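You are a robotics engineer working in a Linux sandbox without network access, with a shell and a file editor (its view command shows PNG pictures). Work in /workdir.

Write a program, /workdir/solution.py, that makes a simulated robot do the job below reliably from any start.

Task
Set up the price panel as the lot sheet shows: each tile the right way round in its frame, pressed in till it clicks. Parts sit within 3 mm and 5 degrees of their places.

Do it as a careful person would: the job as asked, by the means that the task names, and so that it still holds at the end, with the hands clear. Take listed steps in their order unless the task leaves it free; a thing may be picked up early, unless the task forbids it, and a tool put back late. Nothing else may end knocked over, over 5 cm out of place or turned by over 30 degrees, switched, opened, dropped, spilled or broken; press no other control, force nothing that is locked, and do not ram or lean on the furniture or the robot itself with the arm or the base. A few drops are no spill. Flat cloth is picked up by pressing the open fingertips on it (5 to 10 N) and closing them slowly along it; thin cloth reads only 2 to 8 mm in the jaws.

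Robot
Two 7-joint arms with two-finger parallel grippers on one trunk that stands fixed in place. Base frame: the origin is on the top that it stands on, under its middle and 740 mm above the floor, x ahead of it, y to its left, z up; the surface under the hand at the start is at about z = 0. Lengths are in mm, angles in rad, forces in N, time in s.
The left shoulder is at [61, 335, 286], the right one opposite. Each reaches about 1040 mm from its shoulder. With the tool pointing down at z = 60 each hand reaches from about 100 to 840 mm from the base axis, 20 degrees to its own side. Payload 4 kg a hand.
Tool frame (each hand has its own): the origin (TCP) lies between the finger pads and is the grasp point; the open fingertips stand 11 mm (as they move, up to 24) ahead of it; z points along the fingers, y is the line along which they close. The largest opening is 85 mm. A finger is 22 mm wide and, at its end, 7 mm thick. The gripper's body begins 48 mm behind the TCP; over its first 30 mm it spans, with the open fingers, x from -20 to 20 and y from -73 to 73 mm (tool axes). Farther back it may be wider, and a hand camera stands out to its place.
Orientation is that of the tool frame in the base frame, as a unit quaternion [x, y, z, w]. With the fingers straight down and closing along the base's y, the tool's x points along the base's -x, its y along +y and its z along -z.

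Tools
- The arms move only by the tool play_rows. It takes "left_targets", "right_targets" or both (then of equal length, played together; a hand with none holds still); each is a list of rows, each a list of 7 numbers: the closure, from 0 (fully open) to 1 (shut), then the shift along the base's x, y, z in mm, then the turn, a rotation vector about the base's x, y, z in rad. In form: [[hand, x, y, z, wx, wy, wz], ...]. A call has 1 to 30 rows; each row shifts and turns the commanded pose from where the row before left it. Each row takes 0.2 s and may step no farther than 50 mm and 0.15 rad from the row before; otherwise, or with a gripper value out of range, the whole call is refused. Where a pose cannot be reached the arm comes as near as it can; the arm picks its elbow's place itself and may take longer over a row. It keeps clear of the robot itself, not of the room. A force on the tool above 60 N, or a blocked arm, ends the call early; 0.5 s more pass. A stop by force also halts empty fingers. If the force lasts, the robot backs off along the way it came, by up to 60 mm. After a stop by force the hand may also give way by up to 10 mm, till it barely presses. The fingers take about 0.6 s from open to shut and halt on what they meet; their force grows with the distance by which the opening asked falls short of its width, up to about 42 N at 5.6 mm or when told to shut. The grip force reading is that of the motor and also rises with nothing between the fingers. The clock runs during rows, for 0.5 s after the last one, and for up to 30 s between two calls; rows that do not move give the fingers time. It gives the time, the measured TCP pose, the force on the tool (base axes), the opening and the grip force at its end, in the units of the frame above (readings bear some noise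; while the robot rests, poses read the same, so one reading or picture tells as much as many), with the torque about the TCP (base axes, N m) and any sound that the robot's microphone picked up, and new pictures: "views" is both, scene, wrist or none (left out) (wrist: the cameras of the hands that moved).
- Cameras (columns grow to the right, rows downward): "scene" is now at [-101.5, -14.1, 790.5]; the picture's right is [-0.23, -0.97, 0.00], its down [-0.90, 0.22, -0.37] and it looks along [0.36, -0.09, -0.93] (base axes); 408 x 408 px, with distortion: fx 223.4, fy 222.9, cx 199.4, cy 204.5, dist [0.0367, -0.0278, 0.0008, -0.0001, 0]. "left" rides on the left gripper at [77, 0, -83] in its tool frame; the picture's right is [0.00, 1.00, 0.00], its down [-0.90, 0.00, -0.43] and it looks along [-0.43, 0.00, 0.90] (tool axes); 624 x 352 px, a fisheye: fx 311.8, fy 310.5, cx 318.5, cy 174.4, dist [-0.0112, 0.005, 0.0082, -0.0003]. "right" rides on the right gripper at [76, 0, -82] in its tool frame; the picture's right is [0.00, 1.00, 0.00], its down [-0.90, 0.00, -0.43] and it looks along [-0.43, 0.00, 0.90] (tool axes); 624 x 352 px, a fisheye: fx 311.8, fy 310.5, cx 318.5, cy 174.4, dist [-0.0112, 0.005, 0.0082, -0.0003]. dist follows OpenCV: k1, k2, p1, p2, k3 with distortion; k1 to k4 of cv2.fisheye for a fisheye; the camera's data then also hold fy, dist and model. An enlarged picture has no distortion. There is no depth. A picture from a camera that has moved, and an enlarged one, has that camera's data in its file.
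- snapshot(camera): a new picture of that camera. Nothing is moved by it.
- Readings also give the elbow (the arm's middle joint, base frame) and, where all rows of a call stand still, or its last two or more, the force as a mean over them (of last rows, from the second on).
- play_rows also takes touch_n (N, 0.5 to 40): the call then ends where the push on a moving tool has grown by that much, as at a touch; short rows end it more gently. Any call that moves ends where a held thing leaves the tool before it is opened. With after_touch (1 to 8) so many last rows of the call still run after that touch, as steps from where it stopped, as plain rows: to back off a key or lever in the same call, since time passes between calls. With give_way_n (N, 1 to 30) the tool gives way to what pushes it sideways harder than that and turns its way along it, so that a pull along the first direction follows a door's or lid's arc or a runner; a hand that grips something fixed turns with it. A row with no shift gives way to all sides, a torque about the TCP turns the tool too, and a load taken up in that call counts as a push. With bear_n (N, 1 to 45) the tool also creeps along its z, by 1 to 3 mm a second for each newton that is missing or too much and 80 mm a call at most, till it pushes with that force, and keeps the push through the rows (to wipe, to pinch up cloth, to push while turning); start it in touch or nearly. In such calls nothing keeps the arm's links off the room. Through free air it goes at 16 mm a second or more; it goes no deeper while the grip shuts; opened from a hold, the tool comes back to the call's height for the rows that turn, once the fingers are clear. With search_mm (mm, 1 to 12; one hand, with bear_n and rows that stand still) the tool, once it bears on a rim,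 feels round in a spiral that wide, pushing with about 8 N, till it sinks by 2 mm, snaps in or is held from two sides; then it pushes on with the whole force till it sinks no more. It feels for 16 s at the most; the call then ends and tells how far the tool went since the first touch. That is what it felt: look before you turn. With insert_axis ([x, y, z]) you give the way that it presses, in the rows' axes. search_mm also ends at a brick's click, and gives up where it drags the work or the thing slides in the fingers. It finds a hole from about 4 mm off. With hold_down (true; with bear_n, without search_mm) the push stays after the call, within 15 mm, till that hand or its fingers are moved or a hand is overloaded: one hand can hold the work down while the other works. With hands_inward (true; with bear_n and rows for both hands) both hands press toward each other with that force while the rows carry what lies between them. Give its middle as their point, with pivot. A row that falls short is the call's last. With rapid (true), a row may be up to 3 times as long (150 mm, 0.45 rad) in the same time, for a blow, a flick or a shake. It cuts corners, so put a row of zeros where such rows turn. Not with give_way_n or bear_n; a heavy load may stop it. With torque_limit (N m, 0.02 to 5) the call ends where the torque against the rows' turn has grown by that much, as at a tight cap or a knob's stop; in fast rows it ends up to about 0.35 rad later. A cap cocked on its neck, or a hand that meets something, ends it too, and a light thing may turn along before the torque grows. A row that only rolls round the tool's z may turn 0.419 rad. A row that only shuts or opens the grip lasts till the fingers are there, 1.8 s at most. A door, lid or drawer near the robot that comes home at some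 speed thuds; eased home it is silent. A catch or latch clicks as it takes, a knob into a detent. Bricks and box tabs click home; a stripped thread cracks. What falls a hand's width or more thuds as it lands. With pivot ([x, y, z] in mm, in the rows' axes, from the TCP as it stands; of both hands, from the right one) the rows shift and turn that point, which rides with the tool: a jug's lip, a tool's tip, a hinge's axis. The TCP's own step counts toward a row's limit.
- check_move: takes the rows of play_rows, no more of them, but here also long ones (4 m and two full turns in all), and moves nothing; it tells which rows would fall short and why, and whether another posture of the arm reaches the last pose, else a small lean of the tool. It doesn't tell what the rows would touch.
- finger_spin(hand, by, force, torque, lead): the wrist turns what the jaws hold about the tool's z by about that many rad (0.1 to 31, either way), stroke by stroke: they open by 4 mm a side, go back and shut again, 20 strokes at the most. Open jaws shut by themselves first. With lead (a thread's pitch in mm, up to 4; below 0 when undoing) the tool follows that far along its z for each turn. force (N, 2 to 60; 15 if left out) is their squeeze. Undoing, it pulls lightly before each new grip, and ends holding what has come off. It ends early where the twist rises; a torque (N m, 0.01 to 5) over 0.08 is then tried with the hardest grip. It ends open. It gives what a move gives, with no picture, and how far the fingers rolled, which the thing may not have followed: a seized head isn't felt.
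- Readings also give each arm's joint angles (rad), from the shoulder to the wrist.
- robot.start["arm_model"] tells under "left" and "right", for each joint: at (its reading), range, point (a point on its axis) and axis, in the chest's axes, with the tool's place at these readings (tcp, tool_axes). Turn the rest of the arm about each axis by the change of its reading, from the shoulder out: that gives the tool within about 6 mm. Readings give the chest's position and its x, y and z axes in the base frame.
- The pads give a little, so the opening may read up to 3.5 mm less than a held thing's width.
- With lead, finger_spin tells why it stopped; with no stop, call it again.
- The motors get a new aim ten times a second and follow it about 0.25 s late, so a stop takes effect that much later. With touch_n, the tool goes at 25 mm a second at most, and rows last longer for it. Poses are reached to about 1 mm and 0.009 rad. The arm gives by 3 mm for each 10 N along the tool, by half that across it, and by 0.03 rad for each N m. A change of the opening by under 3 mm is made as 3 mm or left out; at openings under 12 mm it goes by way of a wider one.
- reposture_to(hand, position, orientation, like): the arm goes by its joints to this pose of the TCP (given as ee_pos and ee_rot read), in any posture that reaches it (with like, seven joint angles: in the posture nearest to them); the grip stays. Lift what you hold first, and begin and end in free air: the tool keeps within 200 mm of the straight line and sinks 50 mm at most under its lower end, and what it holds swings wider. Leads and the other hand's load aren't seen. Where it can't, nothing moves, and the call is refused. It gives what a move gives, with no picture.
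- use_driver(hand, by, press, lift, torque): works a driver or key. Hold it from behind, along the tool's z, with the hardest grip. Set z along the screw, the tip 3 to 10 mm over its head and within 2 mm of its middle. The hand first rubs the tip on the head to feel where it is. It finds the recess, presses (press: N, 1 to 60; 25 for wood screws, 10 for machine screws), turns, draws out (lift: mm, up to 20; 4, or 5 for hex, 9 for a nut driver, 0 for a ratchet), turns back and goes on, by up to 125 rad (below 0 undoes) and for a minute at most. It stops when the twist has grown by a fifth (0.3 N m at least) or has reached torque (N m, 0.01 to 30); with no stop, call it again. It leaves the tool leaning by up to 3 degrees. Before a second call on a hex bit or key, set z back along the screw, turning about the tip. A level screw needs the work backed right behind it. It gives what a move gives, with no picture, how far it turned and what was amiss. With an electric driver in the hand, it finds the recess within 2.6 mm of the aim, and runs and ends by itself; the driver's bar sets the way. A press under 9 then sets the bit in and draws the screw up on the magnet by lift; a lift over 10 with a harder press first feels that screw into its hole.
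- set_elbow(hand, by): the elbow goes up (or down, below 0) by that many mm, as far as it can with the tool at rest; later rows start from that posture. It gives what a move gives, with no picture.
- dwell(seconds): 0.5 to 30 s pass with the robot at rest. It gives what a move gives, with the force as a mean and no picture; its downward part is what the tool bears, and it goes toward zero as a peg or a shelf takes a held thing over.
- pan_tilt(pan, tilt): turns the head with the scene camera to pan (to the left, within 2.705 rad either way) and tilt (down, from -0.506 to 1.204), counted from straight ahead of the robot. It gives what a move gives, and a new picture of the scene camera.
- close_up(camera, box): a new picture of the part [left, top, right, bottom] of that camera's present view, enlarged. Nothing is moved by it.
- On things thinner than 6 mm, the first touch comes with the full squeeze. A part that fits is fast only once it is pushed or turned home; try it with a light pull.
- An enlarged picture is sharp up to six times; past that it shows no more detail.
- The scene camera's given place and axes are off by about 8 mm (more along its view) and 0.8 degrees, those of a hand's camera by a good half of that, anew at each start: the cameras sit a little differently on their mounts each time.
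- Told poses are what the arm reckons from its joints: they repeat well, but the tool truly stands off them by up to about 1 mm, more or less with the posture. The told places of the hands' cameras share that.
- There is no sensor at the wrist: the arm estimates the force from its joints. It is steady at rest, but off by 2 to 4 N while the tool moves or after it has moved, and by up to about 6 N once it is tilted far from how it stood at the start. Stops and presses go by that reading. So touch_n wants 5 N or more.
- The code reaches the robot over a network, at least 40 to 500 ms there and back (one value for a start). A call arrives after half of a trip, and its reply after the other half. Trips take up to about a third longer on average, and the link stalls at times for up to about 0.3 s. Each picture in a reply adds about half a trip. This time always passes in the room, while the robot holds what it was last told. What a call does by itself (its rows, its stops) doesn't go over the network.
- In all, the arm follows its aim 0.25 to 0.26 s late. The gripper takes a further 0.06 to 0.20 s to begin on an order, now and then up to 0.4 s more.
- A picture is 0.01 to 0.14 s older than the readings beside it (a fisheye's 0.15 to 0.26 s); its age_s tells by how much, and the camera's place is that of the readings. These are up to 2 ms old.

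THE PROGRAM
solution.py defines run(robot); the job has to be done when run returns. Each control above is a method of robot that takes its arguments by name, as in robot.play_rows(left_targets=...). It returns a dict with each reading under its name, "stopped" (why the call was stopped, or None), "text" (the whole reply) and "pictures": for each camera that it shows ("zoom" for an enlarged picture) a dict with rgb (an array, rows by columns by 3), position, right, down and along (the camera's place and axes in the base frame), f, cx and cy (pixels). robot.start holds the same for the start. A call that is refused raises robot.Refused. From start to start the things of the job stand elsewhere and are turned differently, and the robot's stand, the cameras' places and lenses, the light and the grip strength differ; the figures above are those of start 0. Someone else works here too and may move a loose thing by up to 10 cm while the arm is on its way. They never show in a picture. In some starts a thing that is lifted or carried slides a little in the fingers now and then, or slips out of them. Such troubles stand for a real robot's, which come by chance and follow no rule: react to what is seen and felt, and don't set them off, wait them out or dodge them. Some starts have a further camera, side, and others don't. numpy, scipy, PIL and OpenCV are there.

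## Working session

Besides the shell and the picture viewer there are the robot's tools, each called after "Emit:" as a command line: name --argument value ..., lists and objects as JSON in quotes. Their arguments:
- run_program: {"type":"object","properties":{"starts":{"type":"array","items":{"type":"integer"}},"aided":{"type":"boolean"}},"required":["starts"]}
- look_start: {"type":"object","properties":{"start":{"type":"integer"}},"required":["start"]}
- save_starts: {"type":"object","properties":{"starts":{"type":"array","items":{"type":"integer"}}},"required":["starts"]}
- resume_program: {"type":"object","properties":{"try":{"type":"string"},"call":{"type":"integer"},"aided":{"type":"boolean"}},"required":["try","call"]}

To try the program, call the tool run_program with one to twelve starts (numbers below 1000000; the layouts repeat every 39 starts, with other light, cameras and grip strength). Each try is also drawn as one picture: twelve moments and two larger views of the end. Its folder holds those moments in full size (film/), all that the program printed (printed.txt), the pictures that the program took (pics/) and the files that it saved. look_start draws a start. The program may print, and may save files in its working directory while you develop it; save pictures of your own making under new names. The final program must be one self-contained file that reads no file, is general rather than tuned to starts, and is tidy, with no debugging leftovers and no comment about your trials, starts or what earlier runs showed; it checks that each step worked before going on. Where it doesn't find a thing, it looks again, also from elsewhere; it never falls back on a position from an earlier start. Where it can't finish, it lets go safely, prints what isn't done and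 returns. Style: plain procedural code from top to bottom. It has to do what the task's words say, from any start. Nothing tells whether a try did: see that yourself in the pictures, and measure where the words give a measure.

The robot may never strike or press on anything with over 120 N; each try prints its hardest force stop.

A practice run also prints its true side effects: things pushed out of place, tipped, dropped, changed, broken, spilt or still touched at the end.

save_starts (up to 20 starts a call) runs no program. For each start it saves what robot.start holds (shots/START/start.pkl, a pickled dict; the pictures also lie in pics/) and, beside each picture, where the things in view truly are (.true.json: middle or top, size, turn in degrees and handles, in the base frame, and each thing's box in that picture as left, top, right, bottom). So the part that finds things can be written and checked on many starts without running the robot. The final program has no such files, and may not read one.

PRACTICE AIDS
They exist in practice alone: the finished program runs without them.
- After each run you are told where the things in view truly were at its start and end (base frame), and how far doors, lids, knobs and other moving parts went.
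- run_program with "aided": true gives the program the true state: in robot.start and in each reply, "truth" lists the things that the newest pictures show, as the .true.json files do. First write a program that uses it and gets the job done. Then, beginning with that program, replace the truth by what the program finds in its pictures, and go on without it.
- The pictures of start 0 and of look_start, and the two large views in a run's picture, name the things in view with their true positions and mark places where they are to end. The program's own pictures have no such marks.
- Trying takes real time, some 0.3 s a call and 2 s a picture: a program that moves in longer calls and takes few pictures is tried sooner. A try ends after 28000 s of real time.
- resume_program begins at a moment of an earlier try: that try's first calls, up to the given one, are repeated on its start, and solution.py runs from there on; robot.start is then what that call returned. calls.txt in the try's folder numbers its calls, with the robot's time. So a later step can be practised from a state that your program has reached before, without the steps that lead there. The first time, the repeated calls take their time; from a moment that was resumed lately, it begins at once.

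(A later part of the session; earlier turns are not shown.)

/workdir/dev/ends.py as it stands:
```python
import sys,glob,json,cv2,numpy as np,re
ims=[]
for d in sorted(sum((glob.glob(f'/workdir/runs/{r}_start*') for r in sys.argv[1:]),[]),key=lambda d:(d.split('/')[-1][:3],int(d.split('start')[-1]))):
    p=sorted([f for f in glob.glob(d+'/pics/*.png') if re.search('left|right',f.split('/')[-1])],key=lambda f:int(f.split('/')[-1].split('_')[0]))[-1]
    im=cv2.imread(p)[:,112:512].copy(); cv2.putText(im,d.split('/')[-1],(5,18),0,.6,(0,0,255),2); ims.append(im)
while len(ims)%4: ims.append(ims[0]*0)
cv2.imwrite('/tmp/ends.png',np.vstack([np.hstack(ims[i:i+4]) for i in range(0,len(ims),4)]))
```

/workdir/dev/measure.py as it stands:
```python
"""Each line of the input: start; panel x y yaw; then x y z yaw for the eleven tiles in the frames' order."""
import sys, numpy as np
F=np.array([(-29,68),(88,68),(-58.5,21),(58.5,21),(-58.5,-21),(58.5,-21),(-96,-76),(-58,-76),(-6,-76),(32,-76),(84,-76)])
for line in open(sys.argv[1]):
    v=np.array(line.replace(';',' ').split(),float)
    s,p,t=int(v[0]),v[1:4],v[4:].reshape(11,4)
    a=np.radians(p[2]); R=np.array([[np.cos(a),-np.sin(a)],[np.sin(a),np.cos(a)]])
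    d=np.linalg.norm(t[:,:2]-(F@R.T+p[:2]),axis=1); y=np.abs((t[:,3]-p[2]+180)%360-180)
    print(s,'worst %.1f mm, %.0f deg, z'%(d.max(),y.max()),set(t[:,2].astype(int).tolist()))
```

View /tmp/ends.png

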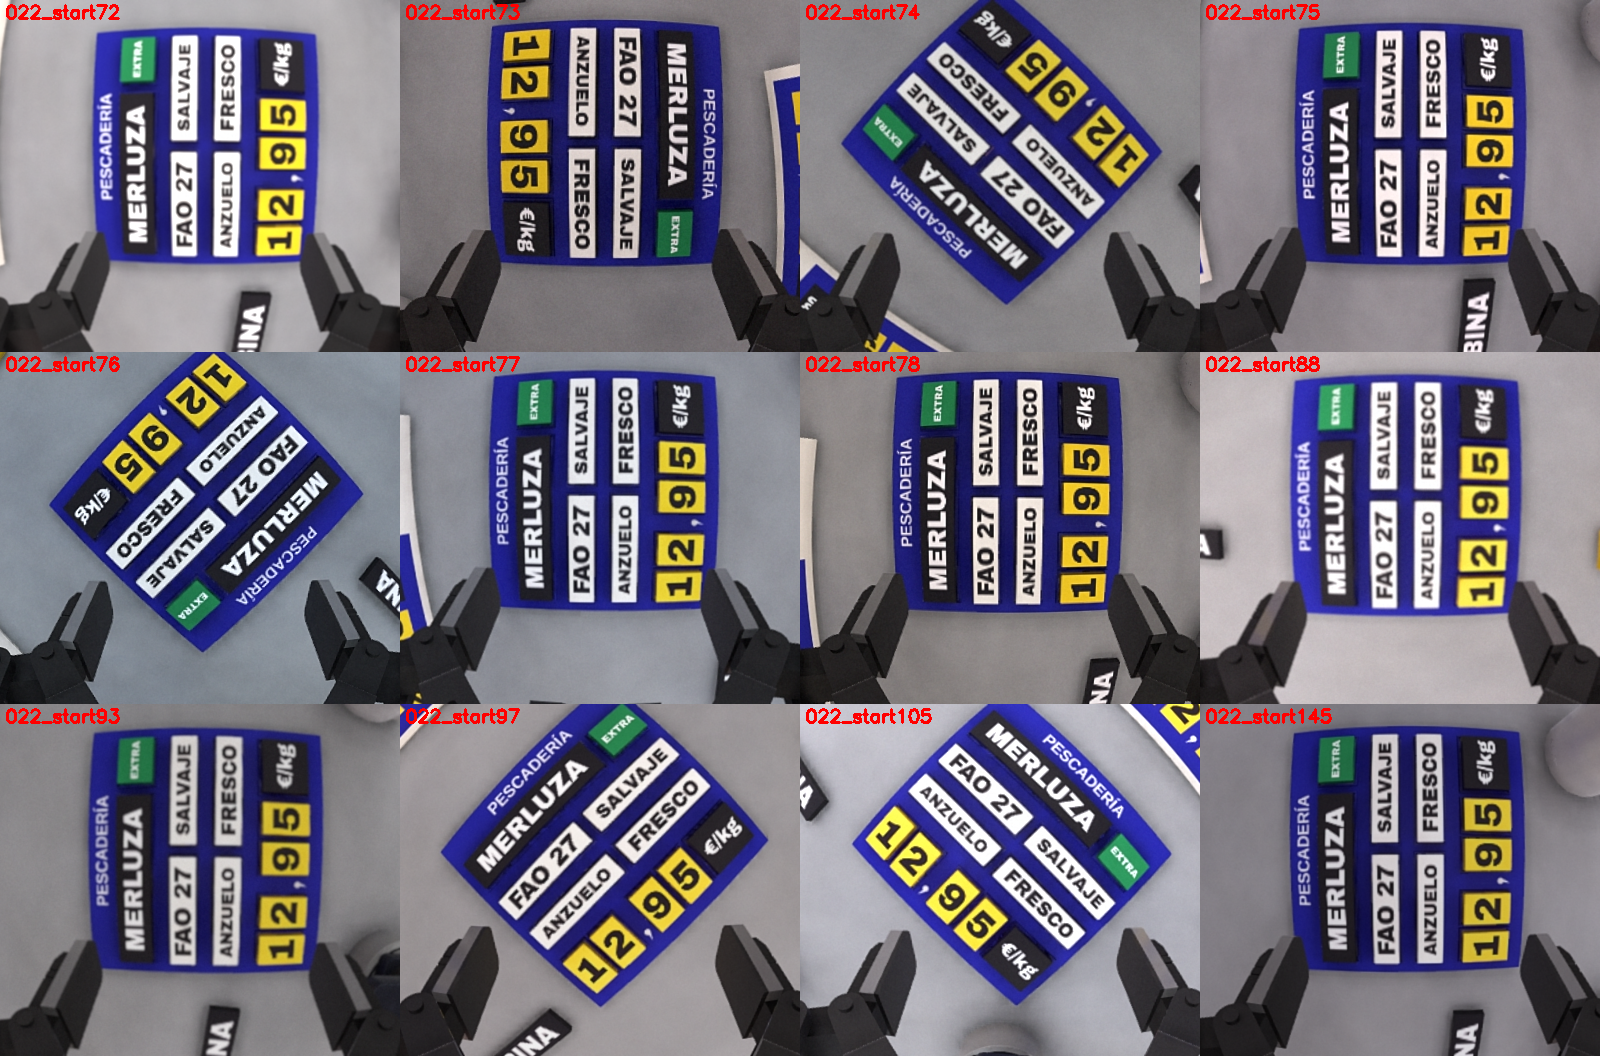

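Emit:
run_program --starts '[79,80,81,82,83,84,85,86,87,89,90,91]'

```text
start 79: the program ran to its end; ended at 624 s after 344 calls; force stops 0; side effects: none; picture: runs/023_start79/film.png
truly, at the start (base frame, mm): price panel middle [423.0, 37.0, 6.0], turned 179.0 degrees; hake tile middle [677.0, 63.0, 6.0], turned -177.0 degrees; grade tile middle [93.0, -118.0, 6.0], turned 136.0 degrees; northern zone tile middle [981.0, -41.0, 6.0], turned -1.0 degrees; wild caught tile middle [716.0, -61.0, 6.0], turned -2.0 degrees; line caught tile middle [830.0, 4.0, 6.0], turned 174.0 degrees; fresh tile middle [650.0, 1.0, 6.0], turned 169.0 degrees; number one tile middle [156.0, 45.0, 6.0], turned -93.0 degrees; number two tile middle [74.0, 116.0, 6.0], turned 35.0 degrees; number nine tile middle [235.0, 5.0, 6.0], turned 145.0 degrees; number five tile middle [230.0, 89.0, 6.0], turned 60.0 degrees; unit tile middle [211.0, -76.0, 6.0], turned 32.0 degrees; lot sheet middle [538.0, -321.0, 133.0], turned 166.0 degrees; sea bass tile middle [690.0, 125.0, 6.0], turned -180.0 degrees; number seven tile middle [160.0, 120.0, 6.0], turned -178.0 degrees; central zone tile middle [860.0, 125.0, 6.0], turned 177.0 degrees
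truly, at the end (base frame, mm): price panel middle [424.0, 37.0, 6.0], turned 179.0 degrees; hake tile middle [452.0, -32.0, 14.0], turned 179.0 degrees; grade tile middle [335.0, -29.0, 14.0], turned 179.0 degrees; northern zone tile middle [482.0, 15.0, 14.0], turned 179.0 degrees; wild caught tile middle [365.0, 17.0, 14.0], turned 179.0 degrees; line caught tile middle [483.0, 57.0, 14.0], turned 179.0 degrees; fresh tile middle [366.0, 59.0, 14.0], turned 179.0 degrees; number one tile middle [521.0, 111.0, 14.0], turned 179.0 degrees; number two tile middle [483.0, 112.0, 14.0], turned 179.0 degrees; number nine tile middle [431.0, 113.0, 14.0], turned 179.0 degrees; number five tile middle [393.0, 113.0, 14.0], turned 179.0 degrees; unit tile middle [341.0, 114.0, 14.0], turned 179.0 degrees; number seven tile middle [160.0, 120.0, 6.0], turned -178.0 degrees; number three tile middle [80.0, 35.0, 6.0], turned 179.0 degrees; sea bass tile middle [690.0, 125.0, 6.0], turned -180.0 degrees; lot sheet middle [538.0, -321.0, 133.0], turned 166.0 degrees
The sheet shows: MERLUZA, EXTRA, FAO 27, SALVAJE, ANZUELO, FRESCO, 1, 2, 9, 5, EUR/kg
All tiles are pressed into their frames.

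start 80: the program ran to its end; ended at 568 s after 346 calls; force stops 0; side effects: none; picture: runs/023_start80/film.png
truly, at the start (base frame, mm): price panel middle [437.0, 42.0, 6.0], turned -165.0 degrees; hake tile middle [697.0, 12.0, 6.0], turned 170.0 degrees; grade tile middle [144.0, -118.0, 6.0], turned -5.0 degrees; northern zone tile middle [954.0, -10.0, 6.0], turned -17.0 degrees; wild caught tile middle [774.0, -202.0, 6.0], turned -27.0 degrees; line caught tile middle [841.0, -49.0, 6.0], turned 70.0 degrees; fresh tile middle [665.0, -106.0, 6.0], turned 58.0 degrees; number one tile middle [157.0, 10.0, 6.0], turned -118.0 degrees; number two tile middle [202.0, 242.0, 6.0], turned 42.0 degrees; number nine tile middle [229.0, -10.0, 6.0], turned 173.0 degrees; number five tile middle [237.0, 99.0, 6.0], turned 165.0 degrees; unit tile middle [225.0, -87.0, 6.0], turned 171.0 degrees; lot sheet middle [428.0, -331.0, 133.0], turned 179.0 degrees; sea bass tile middle [690.0, 125.0, 6.0], turned -180.0 degrees; number seven tile middle [160.0, 120.0, 6.0], turned -178.0 degrees
truly, at the end (base frame, mm): price panel middle [438.0, 42.0, 6.0], turned -165.0 degrees; hake tile middle [483.0, -16.0, 14.0], turned -165.0 degrees; grade tile middle [370.0, -46.0, 14.0], turned -165.0 degrees; northern zone tile middle [500.0, 37.0, 14.0], turned -165.0 degrees; wild caught tile middle [387.0, 7.0, 14.0], turned -165.0 degrees; line caught tile middle [489.0, 77.0, 14.0], turned -165.0 degrees; fresh tile middle [376.0, 47.0, 14.0], turned -165.0 degrees; number one tile middle [511.0, 140.0, 14.0], turned -165.0 degrees; number two tile middle [474.0, 130.0, 14.0], turned -165.0 degrees; number nine tile middle [424.0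, 117.0, 14.0], turned -165.0 degrees; number five tile middle [387.0, 107.0, 14.0], turned -165.0 degrees; unit tile middle [337.0, 94.0, 14.0], turned -165.0 degrees; sea bass tile middle [690.0, 125.0, 6.0], turned -180.0 degrees; lot sheet middle [428.0, -331.0, 133.0], turned 179.0 degrees; number seven tile middle [160.0, 120.0, 6.0], turned -178.0 degrees; number three tile middle [80.0, 35.0, 6.0], turned 179.0 degrees
The sheet shows: MERLUZA, EXTRA, FAO 27, SALVAJE, ANZUELO, FRESCO, 1, 2, 9, 5, EUR/kg
All tiles are pressed into their frames.

start 81: the program ran to its end; ended at 641 s after 343 calls; force stops 0; side effects: none; picture: runs/023_start81/film.png
truly, at the start (base frame, mm): price panel middle [286.0, -99.0, 6.0], turned -94.0 degrees; hake tile middle [309.0, 152.0, 6.0], turned -89.0 degrees; grade tile middle [449.0, -387.0, 6.0], turned 45.0 degrees; northern zone tile middle [288.0, 304.0, 6.0], turned -66.0 degrees; wild caught tile middle [449.0, 218.0, 6.0], turned 78.0 degrees; line caught tile middle [466.0, 380.0, 6.0], turned 34.0 degrees; fresh tile middle [393.0, 139.0, 6.0], turned -88.0 degrees; number one tile middle [383.0, -389.0, 6.0], turned 171.0 degrees; number two tile middle [346.0, -611.0, 6.0], turned -69.0 degrees; number nine tile middle [284.0, -283.0, 6.0], turned -117.0 degrees; number five tile middle [145.0, -278.0, 6.0], turned -139.0 degrees; unit tile middle [407.0, -297.0, 6.0], turned 17.0 degrees; sea bass tile middle [225.0, 140.0, 6.0], turned -90.0 degrees; central zone tile middle [225.0, 310.0, 6.0], turned -93.0 degrees; lot sheet middle [665.0, -10.0, 133.0], turned -79.0 degrees; number three tile middle [315.0, -470.0, 6.0], turned -91.0 degrees
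truly, at the end (base frame, mm): price panel middle [286.0, -99.0, 6.0], turned -94.0 degrees; hake tile middle [356.0, -75.0, 14.0], turned -94.0 degrees; grade tile middle [348.0, -191.0, 14.0], turned -94.0 degrees; northern zone tile middle [311.0, -42.0, 14.0], turned -93.0 degrees; wild caught tile middle [303.0, -159.0, 14.0], turned -94.0 degrees; line caught tile middle [269.0, -39.0, 14.0], turned -94.0 degrees; fresh tile middle [261.0, -156.0, 14.0], turned -94.0 degrees; number one tile middle [216.0, 2.0, 14.0], turned -94.0 degrees; number two tile middle [214.0, -36.0, 14.0], turned -94.0 degrees; number nine tile middle [211.0, -88.0, 14.0], turned -94.0 degrees; number five tile middle [208.0, -126.0, 14.0], turned -93.0 degrees; unit tile middle [205.0, -178.0, 14.0], turned -94.0 degrees; sea bass tile middle [225.0, 140.0, 6.0], turned -90.0 degrees; number seven tile middle [230.0, -390.0, 6.0], turned -88.0 degrees; number three tile middle [315.0, -470.0, 6.0], turned -91.0 degrees; lot sheet middle [665.0, -10.0, 133.0], turned -79.0 degrees
The sheet shows: MERLUZA, EXTRA, FAO 27, SALVAJE, ANZUELO, FRESCO, 1, 2, 9, 5, EUR/kg
All tiles are pressed into their frames.

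start 82: the program ran to its end; ended at 634 s after 401 calls; force stops 0; side effects: none; picture: runs/023_start82/film.png
truly, at the start (base frame, mm): price panel middle [439.0, 25.0, 6.0], turned 98.0 degrees; hake tile middle [706.0, 52.0, 6.0], turned -178.0 degrees; grade tile middle [226.0, 28.0, 6.0], turned 170.0 degrees; northern zone tile middle [893.0, 61.0, 6.0], turned 179.0 degrees; wild caught tile middle [709.0, -78.0, 6.0], turned 162.0 degrees; line caught tile middle [841.0, -59.0, 6.0], turned -58.0 degrees; fresh tile middle [695.0, -14.0, 6.0], turned -177.0 degrees; number one tile middle [178.0, -48.0, 6.0], turned -3.0 degrees; number two tile middle [145.0, 224.0, 6.0], turned -170.0 degrees; number nine tile middle [230.0, 107.0, 6.0], turned -107.0 degrees; number five tile middle [275.0, 221.0, 6.0], turned 127.0 degrees; unit tile middle [242.0, -107.0, 6.0], turned -92.0 degrees; lot sheet middle [543.0, -328.0, 133.0], turned 171.0 degrees; number seven tile middle [160.0, 120.0, 6.0], turned -178.0 degrees; sea bass tile middle [690.0, 125.0, 6.0], turned -180.0 degrees
truly, at the end (base frame, mm): price panel middle [439.0, 25.0, 6.0], turned 98.0 degrees; hake tile middle [375.0, -14.0, 14.0], turned 98.0 degrees; grade tile middle [359.0, 102.0, 14.0], turned 98.0 degrees; northern zone tile middle [426.0, -36.0, 14.0], turned 98.0 degrees; wild caught tile middle [410.0, 80.0, 14.0], turned 98.0 degrees; line caught tile middle [468.0, -30.0, 14.0], turned 98.0 degrees; fresh tile middle [451.0, 85.0, 14.0], turned 98.0 degrees; number one tile middle [527.0, -60.0, 14.0], turned 98.0 degrees; number two tile middle [522.0, -22.0, 14.0], turned 98.0 degrees; number nine tile middle [515.0, 29.0, 14.0],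 turned 98.0 degrees; number five tile middle [509.0, 67.0, 14.0], turned 98.0 degrees; unit tile middle [502.0, 118.0, 14.0], turned 98.0 degrees; number seven tile middle [160.0, 120.0, 6.0], turned -178.0 degrees; lot sheet middle [543.0, -328.0, 133.0], turned 171.0 degrees; sea bass tile middle [690.0, 125.0, 6.0], turned -180.0 degrees; number three tile middle [80.0, 35.0, 6.0], turned 179.0 degrees
The sheet shows: MERLUZA, EXTRA, FAO 27, SALVAJE, ANZUELO, FRESCO, 1, 2, 9, 5, EUR/kg
MERLUZA has slipped out of the fingers
EUR/kg has slipped out of the fingers
FAO 27 has slipped out of the fingers
All tiles are pressed into their frames.

start 83: the program ran to its end; ended at 597 s after 380 calls; force stops 0; side effects: none; picture: runs/023_start83/film.png
truly, at the start (base frame, mm): price panel middle [454.0, 75.0, 6.0], turned -174.0 degrees; hake tile middle [688.0, 30.0, 6.0], turned -159.0 degrees; grade tile middle [159.0, -32.0, 6.0], turned -3.0 degrees; northern zone tile middle [864.0, 60.0, 6.0], turned -178.0 degrees; wild caught tile middle [522.0, -137.0, 6.0], turned -179.0 degrees; line caught tile middle [840.0, -25.0, 6.0], turned -37.0 degrees; fresh tile middle [698.0, -99.0, 6.0], turned -161.0 degrees; number one tile middle [245.0, -51.0, 6.0], turned -8.0 degrees; number two tile middle [9.0, 133.0, 6.0], turned 69.0 degrees; number nine tile middle [273.0, 14.0, 6.0], turned 88.0 degrees; number five tile middle [351.0, 276.0, 6.0], turned -176.0 degrees; unit tile middle [285.0, -134.0, 6.0], turned 107.0 degrees; lot sheet middle [435.0, -340.0, 133.0], turned -177.0 degrees; sea bass tile middle [690.0, 125.0, 6.0], turned -180.0 degrees; number seven tile middle [160.0, 120.0, 6.0], turned -178.0 degrees
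truly, at the end (base frame, mm): price panel middle [456.0, 74.0, 6.0], turned -174.0 degrees; hake tile middle [491.0, 9.0, 14.0], turned -174.0 degrees; grade tile middle [375.0, -2.0, 14.0], turned -174.0 degrees; northern zone tile middle [516.0, 59.0, 14.0], turned -174.0 degrees; wild caught tile middle [399.0, 47.0, 14.0], turned -174.0 degrees; line caught tile middle [512.0, 101.0, 14.0], turned -174.0 degrees; fresh tile middle [395.0, 89.0, 14.0], turned -174.0 degrees; number one tile middle [544.0, 159.0, 14.0], turned -174.0 degrees; number two tile middle [506.0, 155.0, 14.0], turned -174.0 degrees; number nine tile middle [454.0, 150.0, 14.0], turned -174.0 degrees; number five tile middle [416.0, 147.0, 14.0], turned -175.0 degrees; unit tile middle [364.0, 141.0, 14.0], turned -174.0 degrees; number seven tile middle [160.0, 120.0, 6.0], turned -178.0 degrees; sea bass tile middle [690.0, 125.0, 6.0], turned -180.0 degrees; number three tile middle [80.0, 35.0, 6.0], turned 179.0 degrees; lot sheet middle [435.0, -340.0, 133.0], turned -177.0 degrees
The sheet shows: MERLUZA, EXTRA, FAO 27, SALVAJE, ANZUELO, FRESCO, 1, 2, 9, 5, EUR/kg
SALVAJE has slipped out of the fingers
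All tiles are pressed into their frames.

start 84: the program ran to its end; ended at 566 s after 357 calls; force stops 0; side effects: none; picture: runs/023_start84/film.png
truly, at the start (base frame, mm): price panel middle [275.0, -147.0, 6.0], turned -84.0 degrees; hake tile middle [256.0, 135.0, 6.0], turned -95.0 degrees; grade tile middle [392.0, -493.0, 6.0], turned -123.0 degrees; northern zone tile middle [270.0, 329.0, 6.0], turned 134.0 degrees; wild caught tile middle [521.0, 104.0, 6.0], turned 49.0 degrees; line caught tile middle [370.0, 88.0, 6.0], turned -85.0 degrees; fresh tile middle [311.0, 61.0, 6.0], turned -92.0 degrees; number one tile middle [314.0, -413.0, 6.0], turned -108.0 degrees; number two tile middle [190.0, -583.0, 6.0], turned 18.0 degrees; number nine tile middle [227.0, -376.0, 6.0], turned -27.0 degrees; number five tile middle [44.0, -246.0, 6.0], turned -104.0 degrees; unit tile middle [324.0, -338.0, 6.0], turned -152.0 degrees; lot sheet middle [597.0, -226.0, 133.0], turned -85.0 degrees; sea bass tile middle [175.0, 90.0, 6.0], turned -90.0 degrees; number three tile middle [265.0, -520.0, 6.0], turned -91.0 degrees; central zone tile middle [175.0, 260.0, 6.0], turned -93.0 degrees
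truly, at the end (base frame, mm): price panel middle [275.0, -146.0, 6.0], turned -84.0 degrees; hake tile middle [339.0, -109.0, 14.0], turned -84.0 degrees; grade tile middle [352.0, -226.0, 14.0], turned -84.0 degrees; northern zone tile middle [289.0, -85.0, 14.0], turned -84.0 degrees; wild caught tile middle [302.0, -201.0, 14.0], turned -84.0 degrees; line caught tile middle [247.0, -90.0, 14.0], turned -84.0 degrees; fresh tile middle [260.0, -206.0, 14.0], turned -84.0 degrees; number one tile middle [189.0, -58.0, 14.0], turned -84.0 degrees; number two tile middle [193.0, -96.0, 14.0], turned -84.0 degrees; number nine tile middle [198.0, -148.0, 14.0], turned -84.0 degrees; number five tile middle [203.0, -186.0, 14.0], turned -84.0 degrees; unit tile middle [208.0, -237.0, 14.0], turned -84.0 degrees; number seven tile middle [180.0, -440.0, 6.0], turned -88.0 degrees; sea bass tile middle [175.0, 90.0, 6.0], turned -90.0 degrees; lot sheet middle [597.0, -226.0, 133.0], turned -85.0 degrees
The sheet shows: MERLUZA, EXTRA, FAO 27, SALVAJE, ANZUELO, FRESCO, 1, 2, 9, 5, EUR/kg
All tiles are pressed into their frames.

start 85: the program ran to its end; ended at 739 s after 394 calls; force stops 0; side effects: none; picture: runs/023_start85/film.png
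truly, at the start (base frame, mm): price panel middle [255.0, -151.0, 6.0], turned 173.0 degrees; hake tile middle [301.0, 97.0, 6.0], turned -81.0 degrees; grade tile middle [425.0, -470.0, 6.0], turned -35.0 degrees; northern zone tile middle [305.0, 274.0, 6.0], turned -96.0 degrees; wild caught tile middle [447.0, 114.0, 6.0], turned -45.0 degrees; line caught tile middle [401.0, 320.0, 6.0], turned -112.0 degrees; fresh tile middle [372.0, 100.0, 6.0], turned -92.0 degrees; number one tile middle [340.0, -448.0, 6.0], turned 35.0 degrees; number two tile middle [226.0, -529.0, 6.0], turned -16.0 degrees; number nine tile middle [416.0, -350.0, 6.0], turned -65.0 degrees; number five tile middle [176.0, -327.0, 6.0], turned -155.0 degrees; unit tile middle [510.0, -335.0, 6.0], turned 16.0 degrees; lot sheet middle [661.0, -158.0, 133.0], turned -90.0 degrees; sea bass tile middle [225.0, 90.0, 6.0], turned -90.0 degrees; number seven tile middle [230.0, -440.0, 6.0], turned -88.0 degrees; central zone tile middle [225.0, 260.0, 6.0], turned -93.0 degrees
truly, at the end (base frame, mm): price panel middle [257.0, -151.0, 6.0], turned 173.0 degrees; hake tile middle [277.0, -222.0, 14.0], turned 173.0 degrees; grade tile middle [161.0, -208.0, 14.0], turned 173.0 degrees; northern zone tile middle [312.0, -179.0, 14.0], turned 173.0 degrees; wild caught tile middle [196.0, -165.0, 14.0], turned 173.0 degrees; line caught tile middle [317.0, -137.0, 14.0], turned 173.0 degrees; fresh tile middle [201.0, -123.0, 14.0], turned 173.0 degrees; number one tile middle [361.0, -87.0, 14.0], turned 172.0 degrees; number two tile middle [323.0, -82.0, 14.0], turned 173.0 degrees; number nine tile middle [272.0, -76.0, 14.0], turned 173.0 degrees; number five tile middle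 [234.0, -71.0, 14.0], turned 173.0 degrees; unit tile middle [182.0, -65.0, 14.0], turned 174.0 degrees; sea bass tile middle [225.0, 90.0, 6.0], turned -90.0 degrees; number seven tile middle [230.0, -440.0, 6.0], turned -88.0 degrees; number three tile middle [315.0, -520.0, 6.0], turned -91.0 degrees
The sheet shows: MERLUZA, EXTRA, FAO 27, SALVAJE, ANZUELO, FRESCO, 1, 2, 9, 5, EUR/kg
All tiles are pressed into their frames.

start 86: the program ran to its end; ended at 639 s after 368 calls; force stops 0; side effects: none; picture: runs/023_start86/film.png
truly, at the start (base frame, mm): price panel middle [275.0, -110.0, 6.0], turned -90.0 degrees; hake tile middle [252.0, 129.0, 6.0], turned -98.0 degrees; grade tile middle [392.0, -286.0, 6.0], turned -66.0 degrees; northern zone tile middle [232.0, 295.0, 6.0], turned -85.0 degrees; wild caught tile middle [402.0, 129.0, 6.0], turned 150.0 degrees; line caught tile middle [340.0, 311.0, 6.0], turned 132.0 degrees; fresh tile middle [315.0, 158.0, 6.0], turned -84.0 degrees; number one tile middle [341.0, -365.0, 6.0], turned 39.0 degrees; number nine tile middle [275.0, -321.0, 6.0], turned 17.0 degrees; number five tile middle [90.0, -232.0, 6.0], turned 34.0 degrees; unit tile middle [465.0, -274.0, 6.0], turned 106.0 degrees; lot sheet middle [617.0, -21.0, 133.0], turned -92.0 degrees; sea bass tile middle [175.0, 140.0, 6.0], turned -90.0 degrees; number three tile middle [265.0, -470.0, 6.0], turned -91.0 degrees; central zone tile middle [175.0, 310.0, 6.0], turned -93.0 degrees; number seven tile middle [180.0, -390.0, 6.0], turned -88.0 degrees
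truly, at the end (base frame, mm): price panel middle [275.0, -110.0, 6.0], turned -90.0 degrees; hake tile middle [343.0, -81.0, 14.0], turned -90.0 degrees; grade tile middle [343.0, -198.0, 14.0], turned -90.0 degrees; northern zone tile middle [296.0, -52.0, 14.0], turned -90.0 degrees; wild caught tile middle [296.0, -169.0, 14.0], turned -90.0 degrees; line caught tile middle [254.0, -52.0, 14.0], turned -90.0 degrees; fresh tile middle [254.0, -169.0, 14.0], turned -90.0 degrees; number one tile middle [199.0, -14.0, 14.0], turned -90.0 degrees; number two tile middle [199.0, -52.0, 14.0], turned -90.0 degrees; number nine tile middle [199.0, -104.0, 14.0], turned -90.0 degrees; number five tile middle [199.0, -142.0, 14.0], turned -90.0 degrees; unit tile middle [199.0, -194.0, 14.0], turned -90.0 degrees; sea bass tile middle [175.0, 140.0, 6.0], turned -90.0 degrees; lot sheet middle [617.0, -21.0, 133.0], turned -92.0 degrees; number seven tile middle [180.0, -390.0, 6.0], turned -88.0 degrees; number three tile middle [265.0, -470.0, 6.0], turned -91.0 degrees
The sheet shows: MERLUZA, EXTRA, FAO 27, SALVAJE, ANZUELO, FRESCO, 1, 2, 9, 5, EUR/kg
All tiles are pressed into their frames.

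start 87: the program ran to its end; ended at 607 s after 380 calls; force stops 0; side effects: none; picture: runs/023_start87/film.png
truly, at the start (base frame, mm): price panel middle [226.0, -52.0, 6.0], turned -11.0 degrees; hake tile middle [252.0, 222.0, 6.0], turned -90.0 degrees; grade tile middle [391.0, -335.0, 6.0], turned 32.0 degrees; northern zone tile middle [223.0, 434.0, 6.0], turned -97.0 degrees; wild caught tile middle [401.0, 176.0, 6.0], turned -68.0 degrees; line caught tile middle [445.0, 428.0, 6.0], turned 23.0 degrees; fresh tile middle [312.0, 219.0, 6.0], turned -108.0 degrees; number one tile middle [136.0, -243.0, 6.0], turned -60.0 degrees; number two tile middle [299.0, -356.0, 6.0], turned -60.0 degrees; number nine tile middle [298.0, -289.0, 6.0], turned 113.0 degrees; number five tile middle [-18.0, -218.0, 6.0], turned -41.0 degrees; unit tile middle [376.0, -254.0, 6.0], turned -117.0 degrees; lot sheet middle [577.0, -96.0, 133.0], turned -86.0 degrees; sea bass tile middle [175.0, 190.0, 6.0], turned -90.0 degrees; central zone tile middle [175.0, 360.0, 6.0], turned -93.0 degrees; number seven tile middle [180.0, -340.0, 6.0], turned -88.0 degrees
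truly, at the end (base frame, mm): price panel middle [226.0, -51.0, 6.0], turned -11.0 degrees; hake tile middle [211.0, 21.0, 14.0], turned -11.0 degrees; grade tile middle [326.0, -1.0, 14.0], turned -11.0 degrees; northern zone tile middle [173.0, -19.0, 14.0], turned -11.0 degrees; wild caught tile middle [287.0, -42.0, 14.0], turned -11.0 degrees; line caught tile middle [165.0, -60.0, 14.0], turned -11.0 degrees; fresh tile middle [279.0, -83.0, 14.0], turned -11.0 degrees; number one tile middle [117.0, -107.0, 14.0], turned -11.0 degrees; number two tile middle [154.0, -114.0, 14.0], turned -11.0 degrees; number nine tile middle [205.0, -124.0, 14.0], turned -11.0 degrees; number five tile middle [243.0, -132.0, 14.0], turned -11.0 degrees; unit tile middle [294.0, -142.0, 14.0], turned -11.0 degrees; lot sheet middle [577.0, -96.0, 133.0], turned -86.0 degrees; sea bass tile middle [175.0, 190.0, 6.0], turned -90.0 degrees; number seven tile middle [180.0, -340.0, 6.0], turned -88.0 degrees; number three tile middle [265.0, -420.0, 6.0], turned -91.0 degrees
The sheet shows: MERLUZA, EXTRA, FAO 27, SALVAJE, ANZUELO, FRESCO, 1, 2, 9, 5, EUR/kg
All tiles are pressed into their frames.

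start 89: the program ran to its end; ended at 517 s after 336 calls; force stops 0; side effects: none; picture: runs/023_start89/film.png
truly, at the start (base frame, mm): price panel middle [318.0, -62.0, 6.0], turned 2.0 degrees; hake tile middle [110.0, 85.0, 6.0], turned 93.0 degrees; grade tile middle [385.0, -324.0, 6.0], turned -148.0 degrees; northern zone tile middle [293.0, 273.0, 6.0], turned -90.0 degrees; wild caught tile middle [443.0, 159.0, 6.0], turned 72.0 degrees; line caught tile middle [240.0, 273.0, 6.0], turned 76.0 degrees; fresh tile middle [291.0, 156.0, 6.0], turned -179.0 degrees; number one tile middle [321.0, -274.0, 6.0], turned 4.0 degrees; number two tile middle [349.0, -528.0, 6.0], turned 127.0 degrees; number nine tile middle [251.0, -250.0, 6.0], turned -102.0 degrees; number five tile middle [137.0, -140.0, 6.0], turned -6.0 degrees; unit tile middle [438.0, -243.0, 6.0], turned 41.0 degrees; lot sheet middle [642.0, -59.0, 133.0], turned -92.0 degrees; sea bass tile middle [175.0, 190.0, 6.0], turned -90.0 degrees; number three tile middle [265.0, -420.0, 6.0], turned -91.0 degrees; number seven tile middle [180.0, -340.0, 6.0], turned -88.0 degrees
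truly, at the end (base frame, mm): price panel middle [317.0, -61.0, 6.0], turned 2.0 degrees; hake tile middle [287.0, 6.0, 14.0], turned 2.0 degrees; grade tile middle [403.0, 9.0, 14.0], turned 2.0 degrees; northern zone tile middle [258.0, -42.0, 14.0], turned 2.0 degrees; wild caught tile middle [375.0, -39.0, 14.0], turned 2.0 degrees; line caught tile middle [260.0, -84.0, 14.0], turned 2.0 degrees; fresh tile middle [377.0, -81.0, 14.0], turned 2.0 degrees; number one tile middle [224.0, -140.0, 14.0], turned 1.0 degrees; number two tile middle [262.0, -139.0, 14.0], turned 2.0 degrees; number nine tile middle [314.0, -137.0, 14.0], turned 2.0 degrees; number five tile middle [352.0, -136.0, 14.0], turned 2.0 degrees; unit tile middle [404.0, -135.0, 14.0], turned 2.0 degrees; number seven tile middle [180.0, -340.0, 6.0], turned -88.0 degrees; lot sheet middle [642.0, -59.0, 133.0], turned -92.0 degrees; number three tile middle [265.0, -420.0, 6.0], turned -91.0 degrees; sea bass tile middle [175.0, 190.0, 6.0], turned -90.0 degrees
The sheet shows: MERLUZA, EXTRA, FAO 27, SALVAJE, ANZUELO, FRESCO, 1, 2, 9, 5, EUR/kg
All tiles are pressed into their frames.

start 90: the program ran to its end; ended at 738 s after 376 calls; force stops 0; side effects: none; picture: runs/023_start90/film.png
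truly, at the start (base frame, mm): price panel middle [365.0, -127.0, 6.0], turned -1.0 degrees; hake tile middle [302.0, 137.0, 6.0], turned -82.0 degrees; grade tile middle [441.0, -433.0, 6.0], turned -47.0 degrees; northern zone tile middle [153.0, 170.0, 6.0], turned -77.0 degrees; wild caught tile middle [547.0, 176.0, 6.0], turned -95.0 degrees; line caught tile middle [318.0, 312.0, 6.0], turned 118.0 degrees; fresh tile middle [407.0, 88.0, 6.0], turned -174.0 degrees; number one tile middle [295.0, -404.0, 6.0], turned 94.0 degrees; number two tile middle [98.0, -543.0, 6.0], turned -21.0 degrees; number nine tile middle [322.0, -339.0, 6.0], turned -72.0 degrees; number five tile middle [246.0, -318.0, 6.0], turned -113.0 degrees; unit tile middle [456.0, -322.0, 6.0], turned -141.0 degrees; lot sheet middle [683.0, -160.0, 133.0], turned -101.0 degrees; sea bass tile middle [225.0, 140.0, 6.0], turned -90.0 degrees; number three tile middle [315.0, -470.0, 6.0], turned -91.0 degrees; central zone tile middle [225.0, 310.0, 6.0], turned -93.0 degrees
truly, at the end (base frame, mm): price panel middle [365.0, -127.0, 6.0], turned -1.0 degrees; hake tile middle [338.0, -58.0, 14.0], turned -1.0 degrees; grade tile middle [455.0, -61.0, 14.0], turned -1.0 degrees; northern zone tile middle [307.0, -105.0, 14.0], turned -1.0 degrees; wild caught tile middle [424.0, -107.0, 14.0], turned -1.0 degrees; line caught tile middle [306.0, -147.0, 14.0], turned -2.0 degrees; fresh tile middle [423.0, -149.0, 14.0], turned -1.0 degrees; number one tile middle [268.0, -201.0, 14.0], turned -1.0 degrees; number two tile middle [306.0, -202.0, 14.0], turned -1.0 degrees; number nine tile middle [358.0, -203.0, 14.0], turned -1.0 degrees; number five tile middle [396.0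, -204.0, 14.0], turned -1.0 degrees; unit tile middle [448.0, -205.0, 14.0], turned -1.0 degrees; number seven tile middle [230.0, -390.0, 6.0], turned -88.0 degrees; sea bass tile middle [225.0, 140.0, 6.0], turned -90.0 degrees; lot sheet middle [683.0, -160.0, 133.0], turned -101.0 degrees; number three tile middle [315.0, -470.0, 6.0], turned -91.0 degrees
The sheet shows: MERLUZA, EXTRA, FAO 27, SALVAJE, ANZUELO, FRESCO, 1, 2, 9, 5, EUR/kg
All tiles are pressed into their frames.

start 91: the program ran to its end; ended at 725 s after 361 calls; force stops 0; side effects: none; picture: runs/023_start91/film.png
truly, at the start (base frame, mm): price panel middle [306.0, -141.0, 6.0], turned -89.0 degrees; hake tile middle [291.0, 89.0, 6.0], turned -100.0 degrees; grade tile middle [458.0, -383.0, 6.0], turned -11.0 degrees; northern zone tile middle [315.0, 323.0, 6.0], turned -99.0 degrees; wild caught tile middle [407.0, 226.0, 6.0], turned 26.0 degrees; line caught tile middle [407.0, 407.0, 6.0], turned -85.0 degrees; fresh tile middle [456.0, 108.0, 6.0], turned 37.0 degrees; number one tile middle [326.0, -404.0, 6.0], turned -104.0 degrees; number two tile middle [308.0, -537.0, 6.0], turned 55.0 degrees; number nine tile middle [314.0, -341.0, 6.0], turned 84.0 degrees; number five tile middle [249.0, -317.0, 6.0], turned -101.0 degrees; unit tile middle [494.0, -272.0, 6.0], turned 7.0 degrees; lot sheet middle [673.0, -198.0, 133.0], turned -84.0 degrees; sea bass tile middle [225.0, 140.0, 6.0], turned -90.0 degrees; number three tile middle [315.0, -470.0, 6.0], turned -91.0 degrees; central zone tile middle [225.0, 310.0, 6.0], turned -93.0 degrees
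truly, at the end (base frame, mm): price panel middle [306.0, -140.0, 6.0], turned -90.0 degrees; hake tile middle [374.0, -111.0, 14.0], turned -90.0 degrees; grade tile middle [374.0, -228.0, 14.0], turned -90.0 degrees; northern zone tile middle [326.0, -82.0, 14.0], turned -90.0 degrees; wild caught tile middle [327.0, -199.0, 14.0], turned -90.0 degrees; line caught tile middle [284.0, -82.0, 14.0], turned -89.0 degrees; fresh tile middle [285.0, -199.0, 14.0], turned -89.0 degrees; number one tile middle [229.0, -45.0, 14.0], turned -90.0 degrees; number two tile middle [229.0, -83.0, 14.0], turned -90.0 degrees; number nine tile middle [230.0, -135.0, 14.0], turned -90.0 degrees; number five tile middle [230.0, -173.0, 14.0], turned -90.0 degrees; unit tile middle [230.0, -225.0, 14.0], turned -90.0 degrees; number seven tile middle [230.0, -390.0, 6.0], turned -88.0 degrees; number three tile middle [315.0, -470.0, 6.0], turned -91.0 degrees; lot sheet middle [673.0, -198.0, 133.0], turned -84.0 degrees; sea bass tile middle [225.0, 140.0, 6.0], turned -90.0 degrees
The sheet shows: MERLUZA, EXTRA, FAO 27, SALVAJE, ANZUELO, FRESCO, 1, 2, 9, 5, EUR/kg
5 has slipped out of the fingers
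All tiles are pressed into their frames.
```

```bash
cd /workdir && cat > /tmp/m023.txt <<'E'
79; 424 37 179; 452 -32 14 179; 335 -29 14 179; 482 15 14 179; 365 17 14 179; 483 57 14 179; 366 59 14 179; 521 111 14 179; 483 112 14 179; 431 113 14 179; 393 113 14 179; 341 114 14 179
80; 438 42 -165; 483 -16 14 -165; 370 -46 14 -165; 500 37 14 -165; 387 7 14 -165; 489 77 14 -165; 376 47 14 -165; 511 140 14 -165; 474 130 14 -165; 424 117 14 -165; 387 107 14 -165; 337 94 14 -165
81; 286 -99 -94; 356 -75 14 -94; 348 -191 14 -94; 311 -42 14 -93; 303 -159 14 -94; 269 -39 14 -94; 261 -156 14 -94; 216 2 14 -94; 214 -36 14 -94; 211 -88 14 -94; 208 -126 14 -93; 205 -178 14 -94
82; 439 25 98; 375 -14 14 98; 359 102 14 98; 426 -36 14 98; 410 80 14 98; 468 -30 14 98; 451 85 14 98; 527 -60 14 98; 522 -22 14 98; 515 29 14 98; 509 67 14 98; 502 118 14 98
83; 456 74 -174; 491 9 14 -174; 375 -2 14 -174; 516 59 14 -174; 399 47 14 -174; 512 101 14 -174; 395 89 14 -174; 544 159 14 -174; 506 155 14 -174; 454 150 14 -174; 416 147 14 -175; 364 141 14 -174
84; 275 -146 -84; 339 -109 14 -84; 352 -226 14 -84; 289 -85 14 -84; 302 -201 14 -84; 247 -90 14 -84; 260 -206 14 -84; 189 -58 14 -84; 193 -96 14 -84; 198 -148 14 -84; 203 -186 14 -84; 208 -237 14 -84
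85; 257 -151 173; 277 -222 14 173; 161 -208 14 173; 312 -179 14 173; 196 -165 14 173; 317 -137 14 173; 201 -123 14 173; 361 -87 14 172; 323 -82 14 173; 272 -76 14 173; 234 -71 14 173; 182 -65 14 174
86; 275 -110 -90; 343 -81 14 -90; 343 -198 14 -90; 296 -52 14 -90; 296 -169 14 -90; 254 -52 14 -90; 254 -169 14 -90; 199 -14 14 -90; 199 -52 14 -90; 199 -104 14 -90; 199 -142 14 -90; 199 -194 14 -90
87; 226 -51 -11; 211 21 14 -11; 326 -1 14 -11; 173 -19 14 -11; 287 -42 14 -11; 165 -60 14 -11; 279 -83 14 -11; 117 -107 14 -11; 154 -114 14 -11; 205 -124 14 -11; 243 -132 14 -11; 294 -142 14 -11
89; 317 -61 2; 287 6 14 2; 403 9 14 2; 258 -42 14 2; 375 -39 14 2; 260 -84 14 2; 377 -81 14 2; 224 -140 14 1; 262 -139 14 2; 314 -137 14 2; 352 -136 14 2; 404 -135 14 2
90; 365 -127 -1; 338 -58 14 -1; 455 -61 14 -1; 307 -105 14 -1; 424 -107 14 -1; 306 -147 14 -2; 423 -149 14 -1; 268 -201 14 -1; 306 -202 14 -1; 358 -203 14 -1; 396 -204 14 -1; 448 -205 14 -1
91; 306 -140 -90; 374 -111 14 -90; 374 -228 14 -90; 326 -82 14 -90; 327 -199 14 -90; 284 -82 14 -89; 285 -199 14 -89; 229 -45 14 -90; 229 -83 14 -90; 230 -135 14 -90; 230 -173 14 -90; 230 -225 14 -90
E
python dev/measure.py /tmp/m023.txt; python dev/ends.py 023; for d in runs/022_start* runs/023_start*; do echo $d $(grep -c slipped $d/printed.txt) "$(tail -1 $d/printed.txt)"; done; cmp solution.py dev/solution_final_v2.py && echo same
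```

```text
79 worst 0.6 mm, 0 deg, z {14}
80 worst 0.8 mm, 0 deg, z {14}
81 worst 0.9 mm, 1 deg, z {14}
82 worst 1.1 mm, 0 deg, z {14}
83 worst 1.0 mm, 1 deg, z {14}
84 worst 1.2 mm, 0 deg, z {14}
85 worst 1.0 mm, 1 deg, z {14}
86 worst 0.5 mm, 0 deg, z {14}
87 worst 0.8 mm, 0 deg, z {14}
89 worst 1.4 mm, 1 deg, z {14}
90 worst 1.0 mm, 1 deg, z {14}
91 worst 1.4 mm, 1 deg, z {14}
runs/022_start105 0 All tiles are pressed into their frames.
runs/022_start145 0 All tiles are pressed into their frames.
runs/022_start72 0 All tiles are pressed into their frames.
runs/022_start73 0 All tiles are pressed into their frames.
runs/022_start74 0 All tiles are pressed into their frames.
runs/022_start75 0 All tiles are pressed into their frames.
runs/022_start76 0 All tiles are pressed into their frames.
runs/022_start77 1 All tiles are pressed into their frames.
runs/022_start78 0 All tiles are pressed into their frames.
runs/022_start88 2 All tiles are pressed into their frames.
runs/022_start93 0 All tiles are pressed into their frames.
runs/022_start97 0 All tiles are pressed into their frames.
runs/023_start79 0 All tiles are pressed into their frames.
runs/023_start80 0 All tiles are pressed into their frames.
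runs/023_start81 0 All tiles are pressed into their frames.
runs/023_start82 3 All tiles are pressed into their frames.
runs/023_start83 1 All tiles are pressed into their frames.
runs/023_start84 0 All tiles are pressed into their frames.
runs/023_start85 0 All tiles are pressed into their frames.
runs/023_start86 0 All tiles are pressed into their frames.
runs/023_start87 0 All tiles are pressed into their frames.
runs/023_start89 0 All tiles are pressed into their frames.
runs/023_start90 0 All tiles are pressed into their frames.
runs/023_start91 1 All tiles are pressed into their frames.
same
```

View /tmp/ends.png

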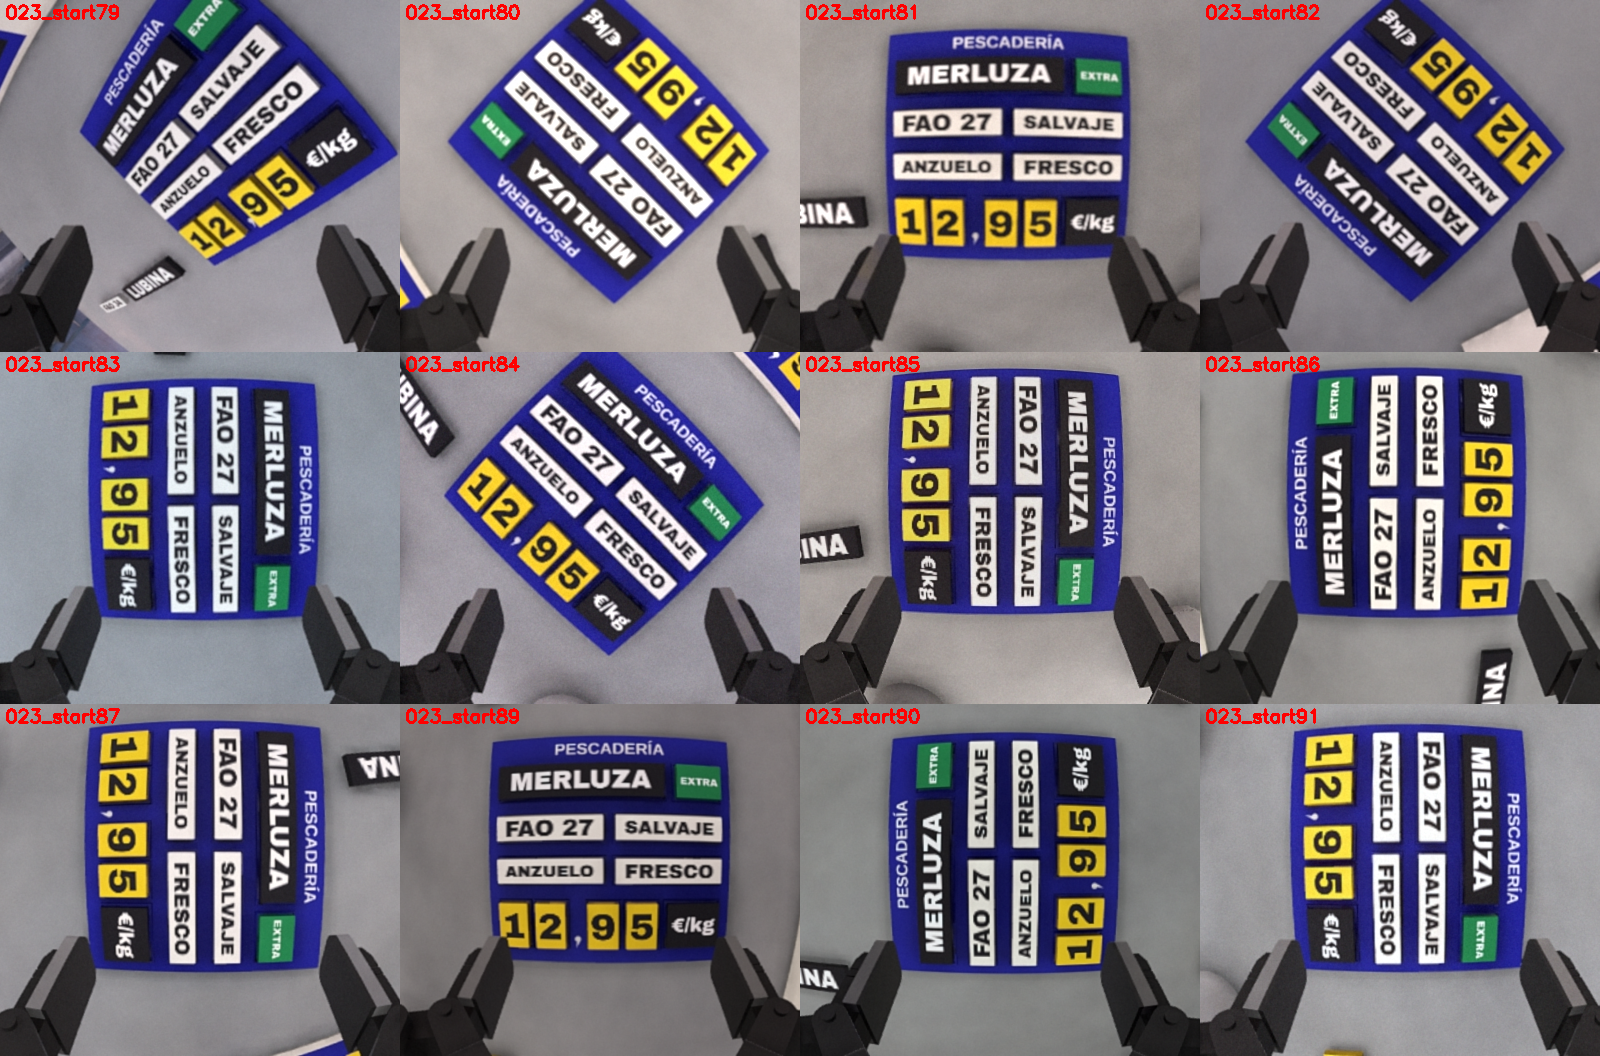

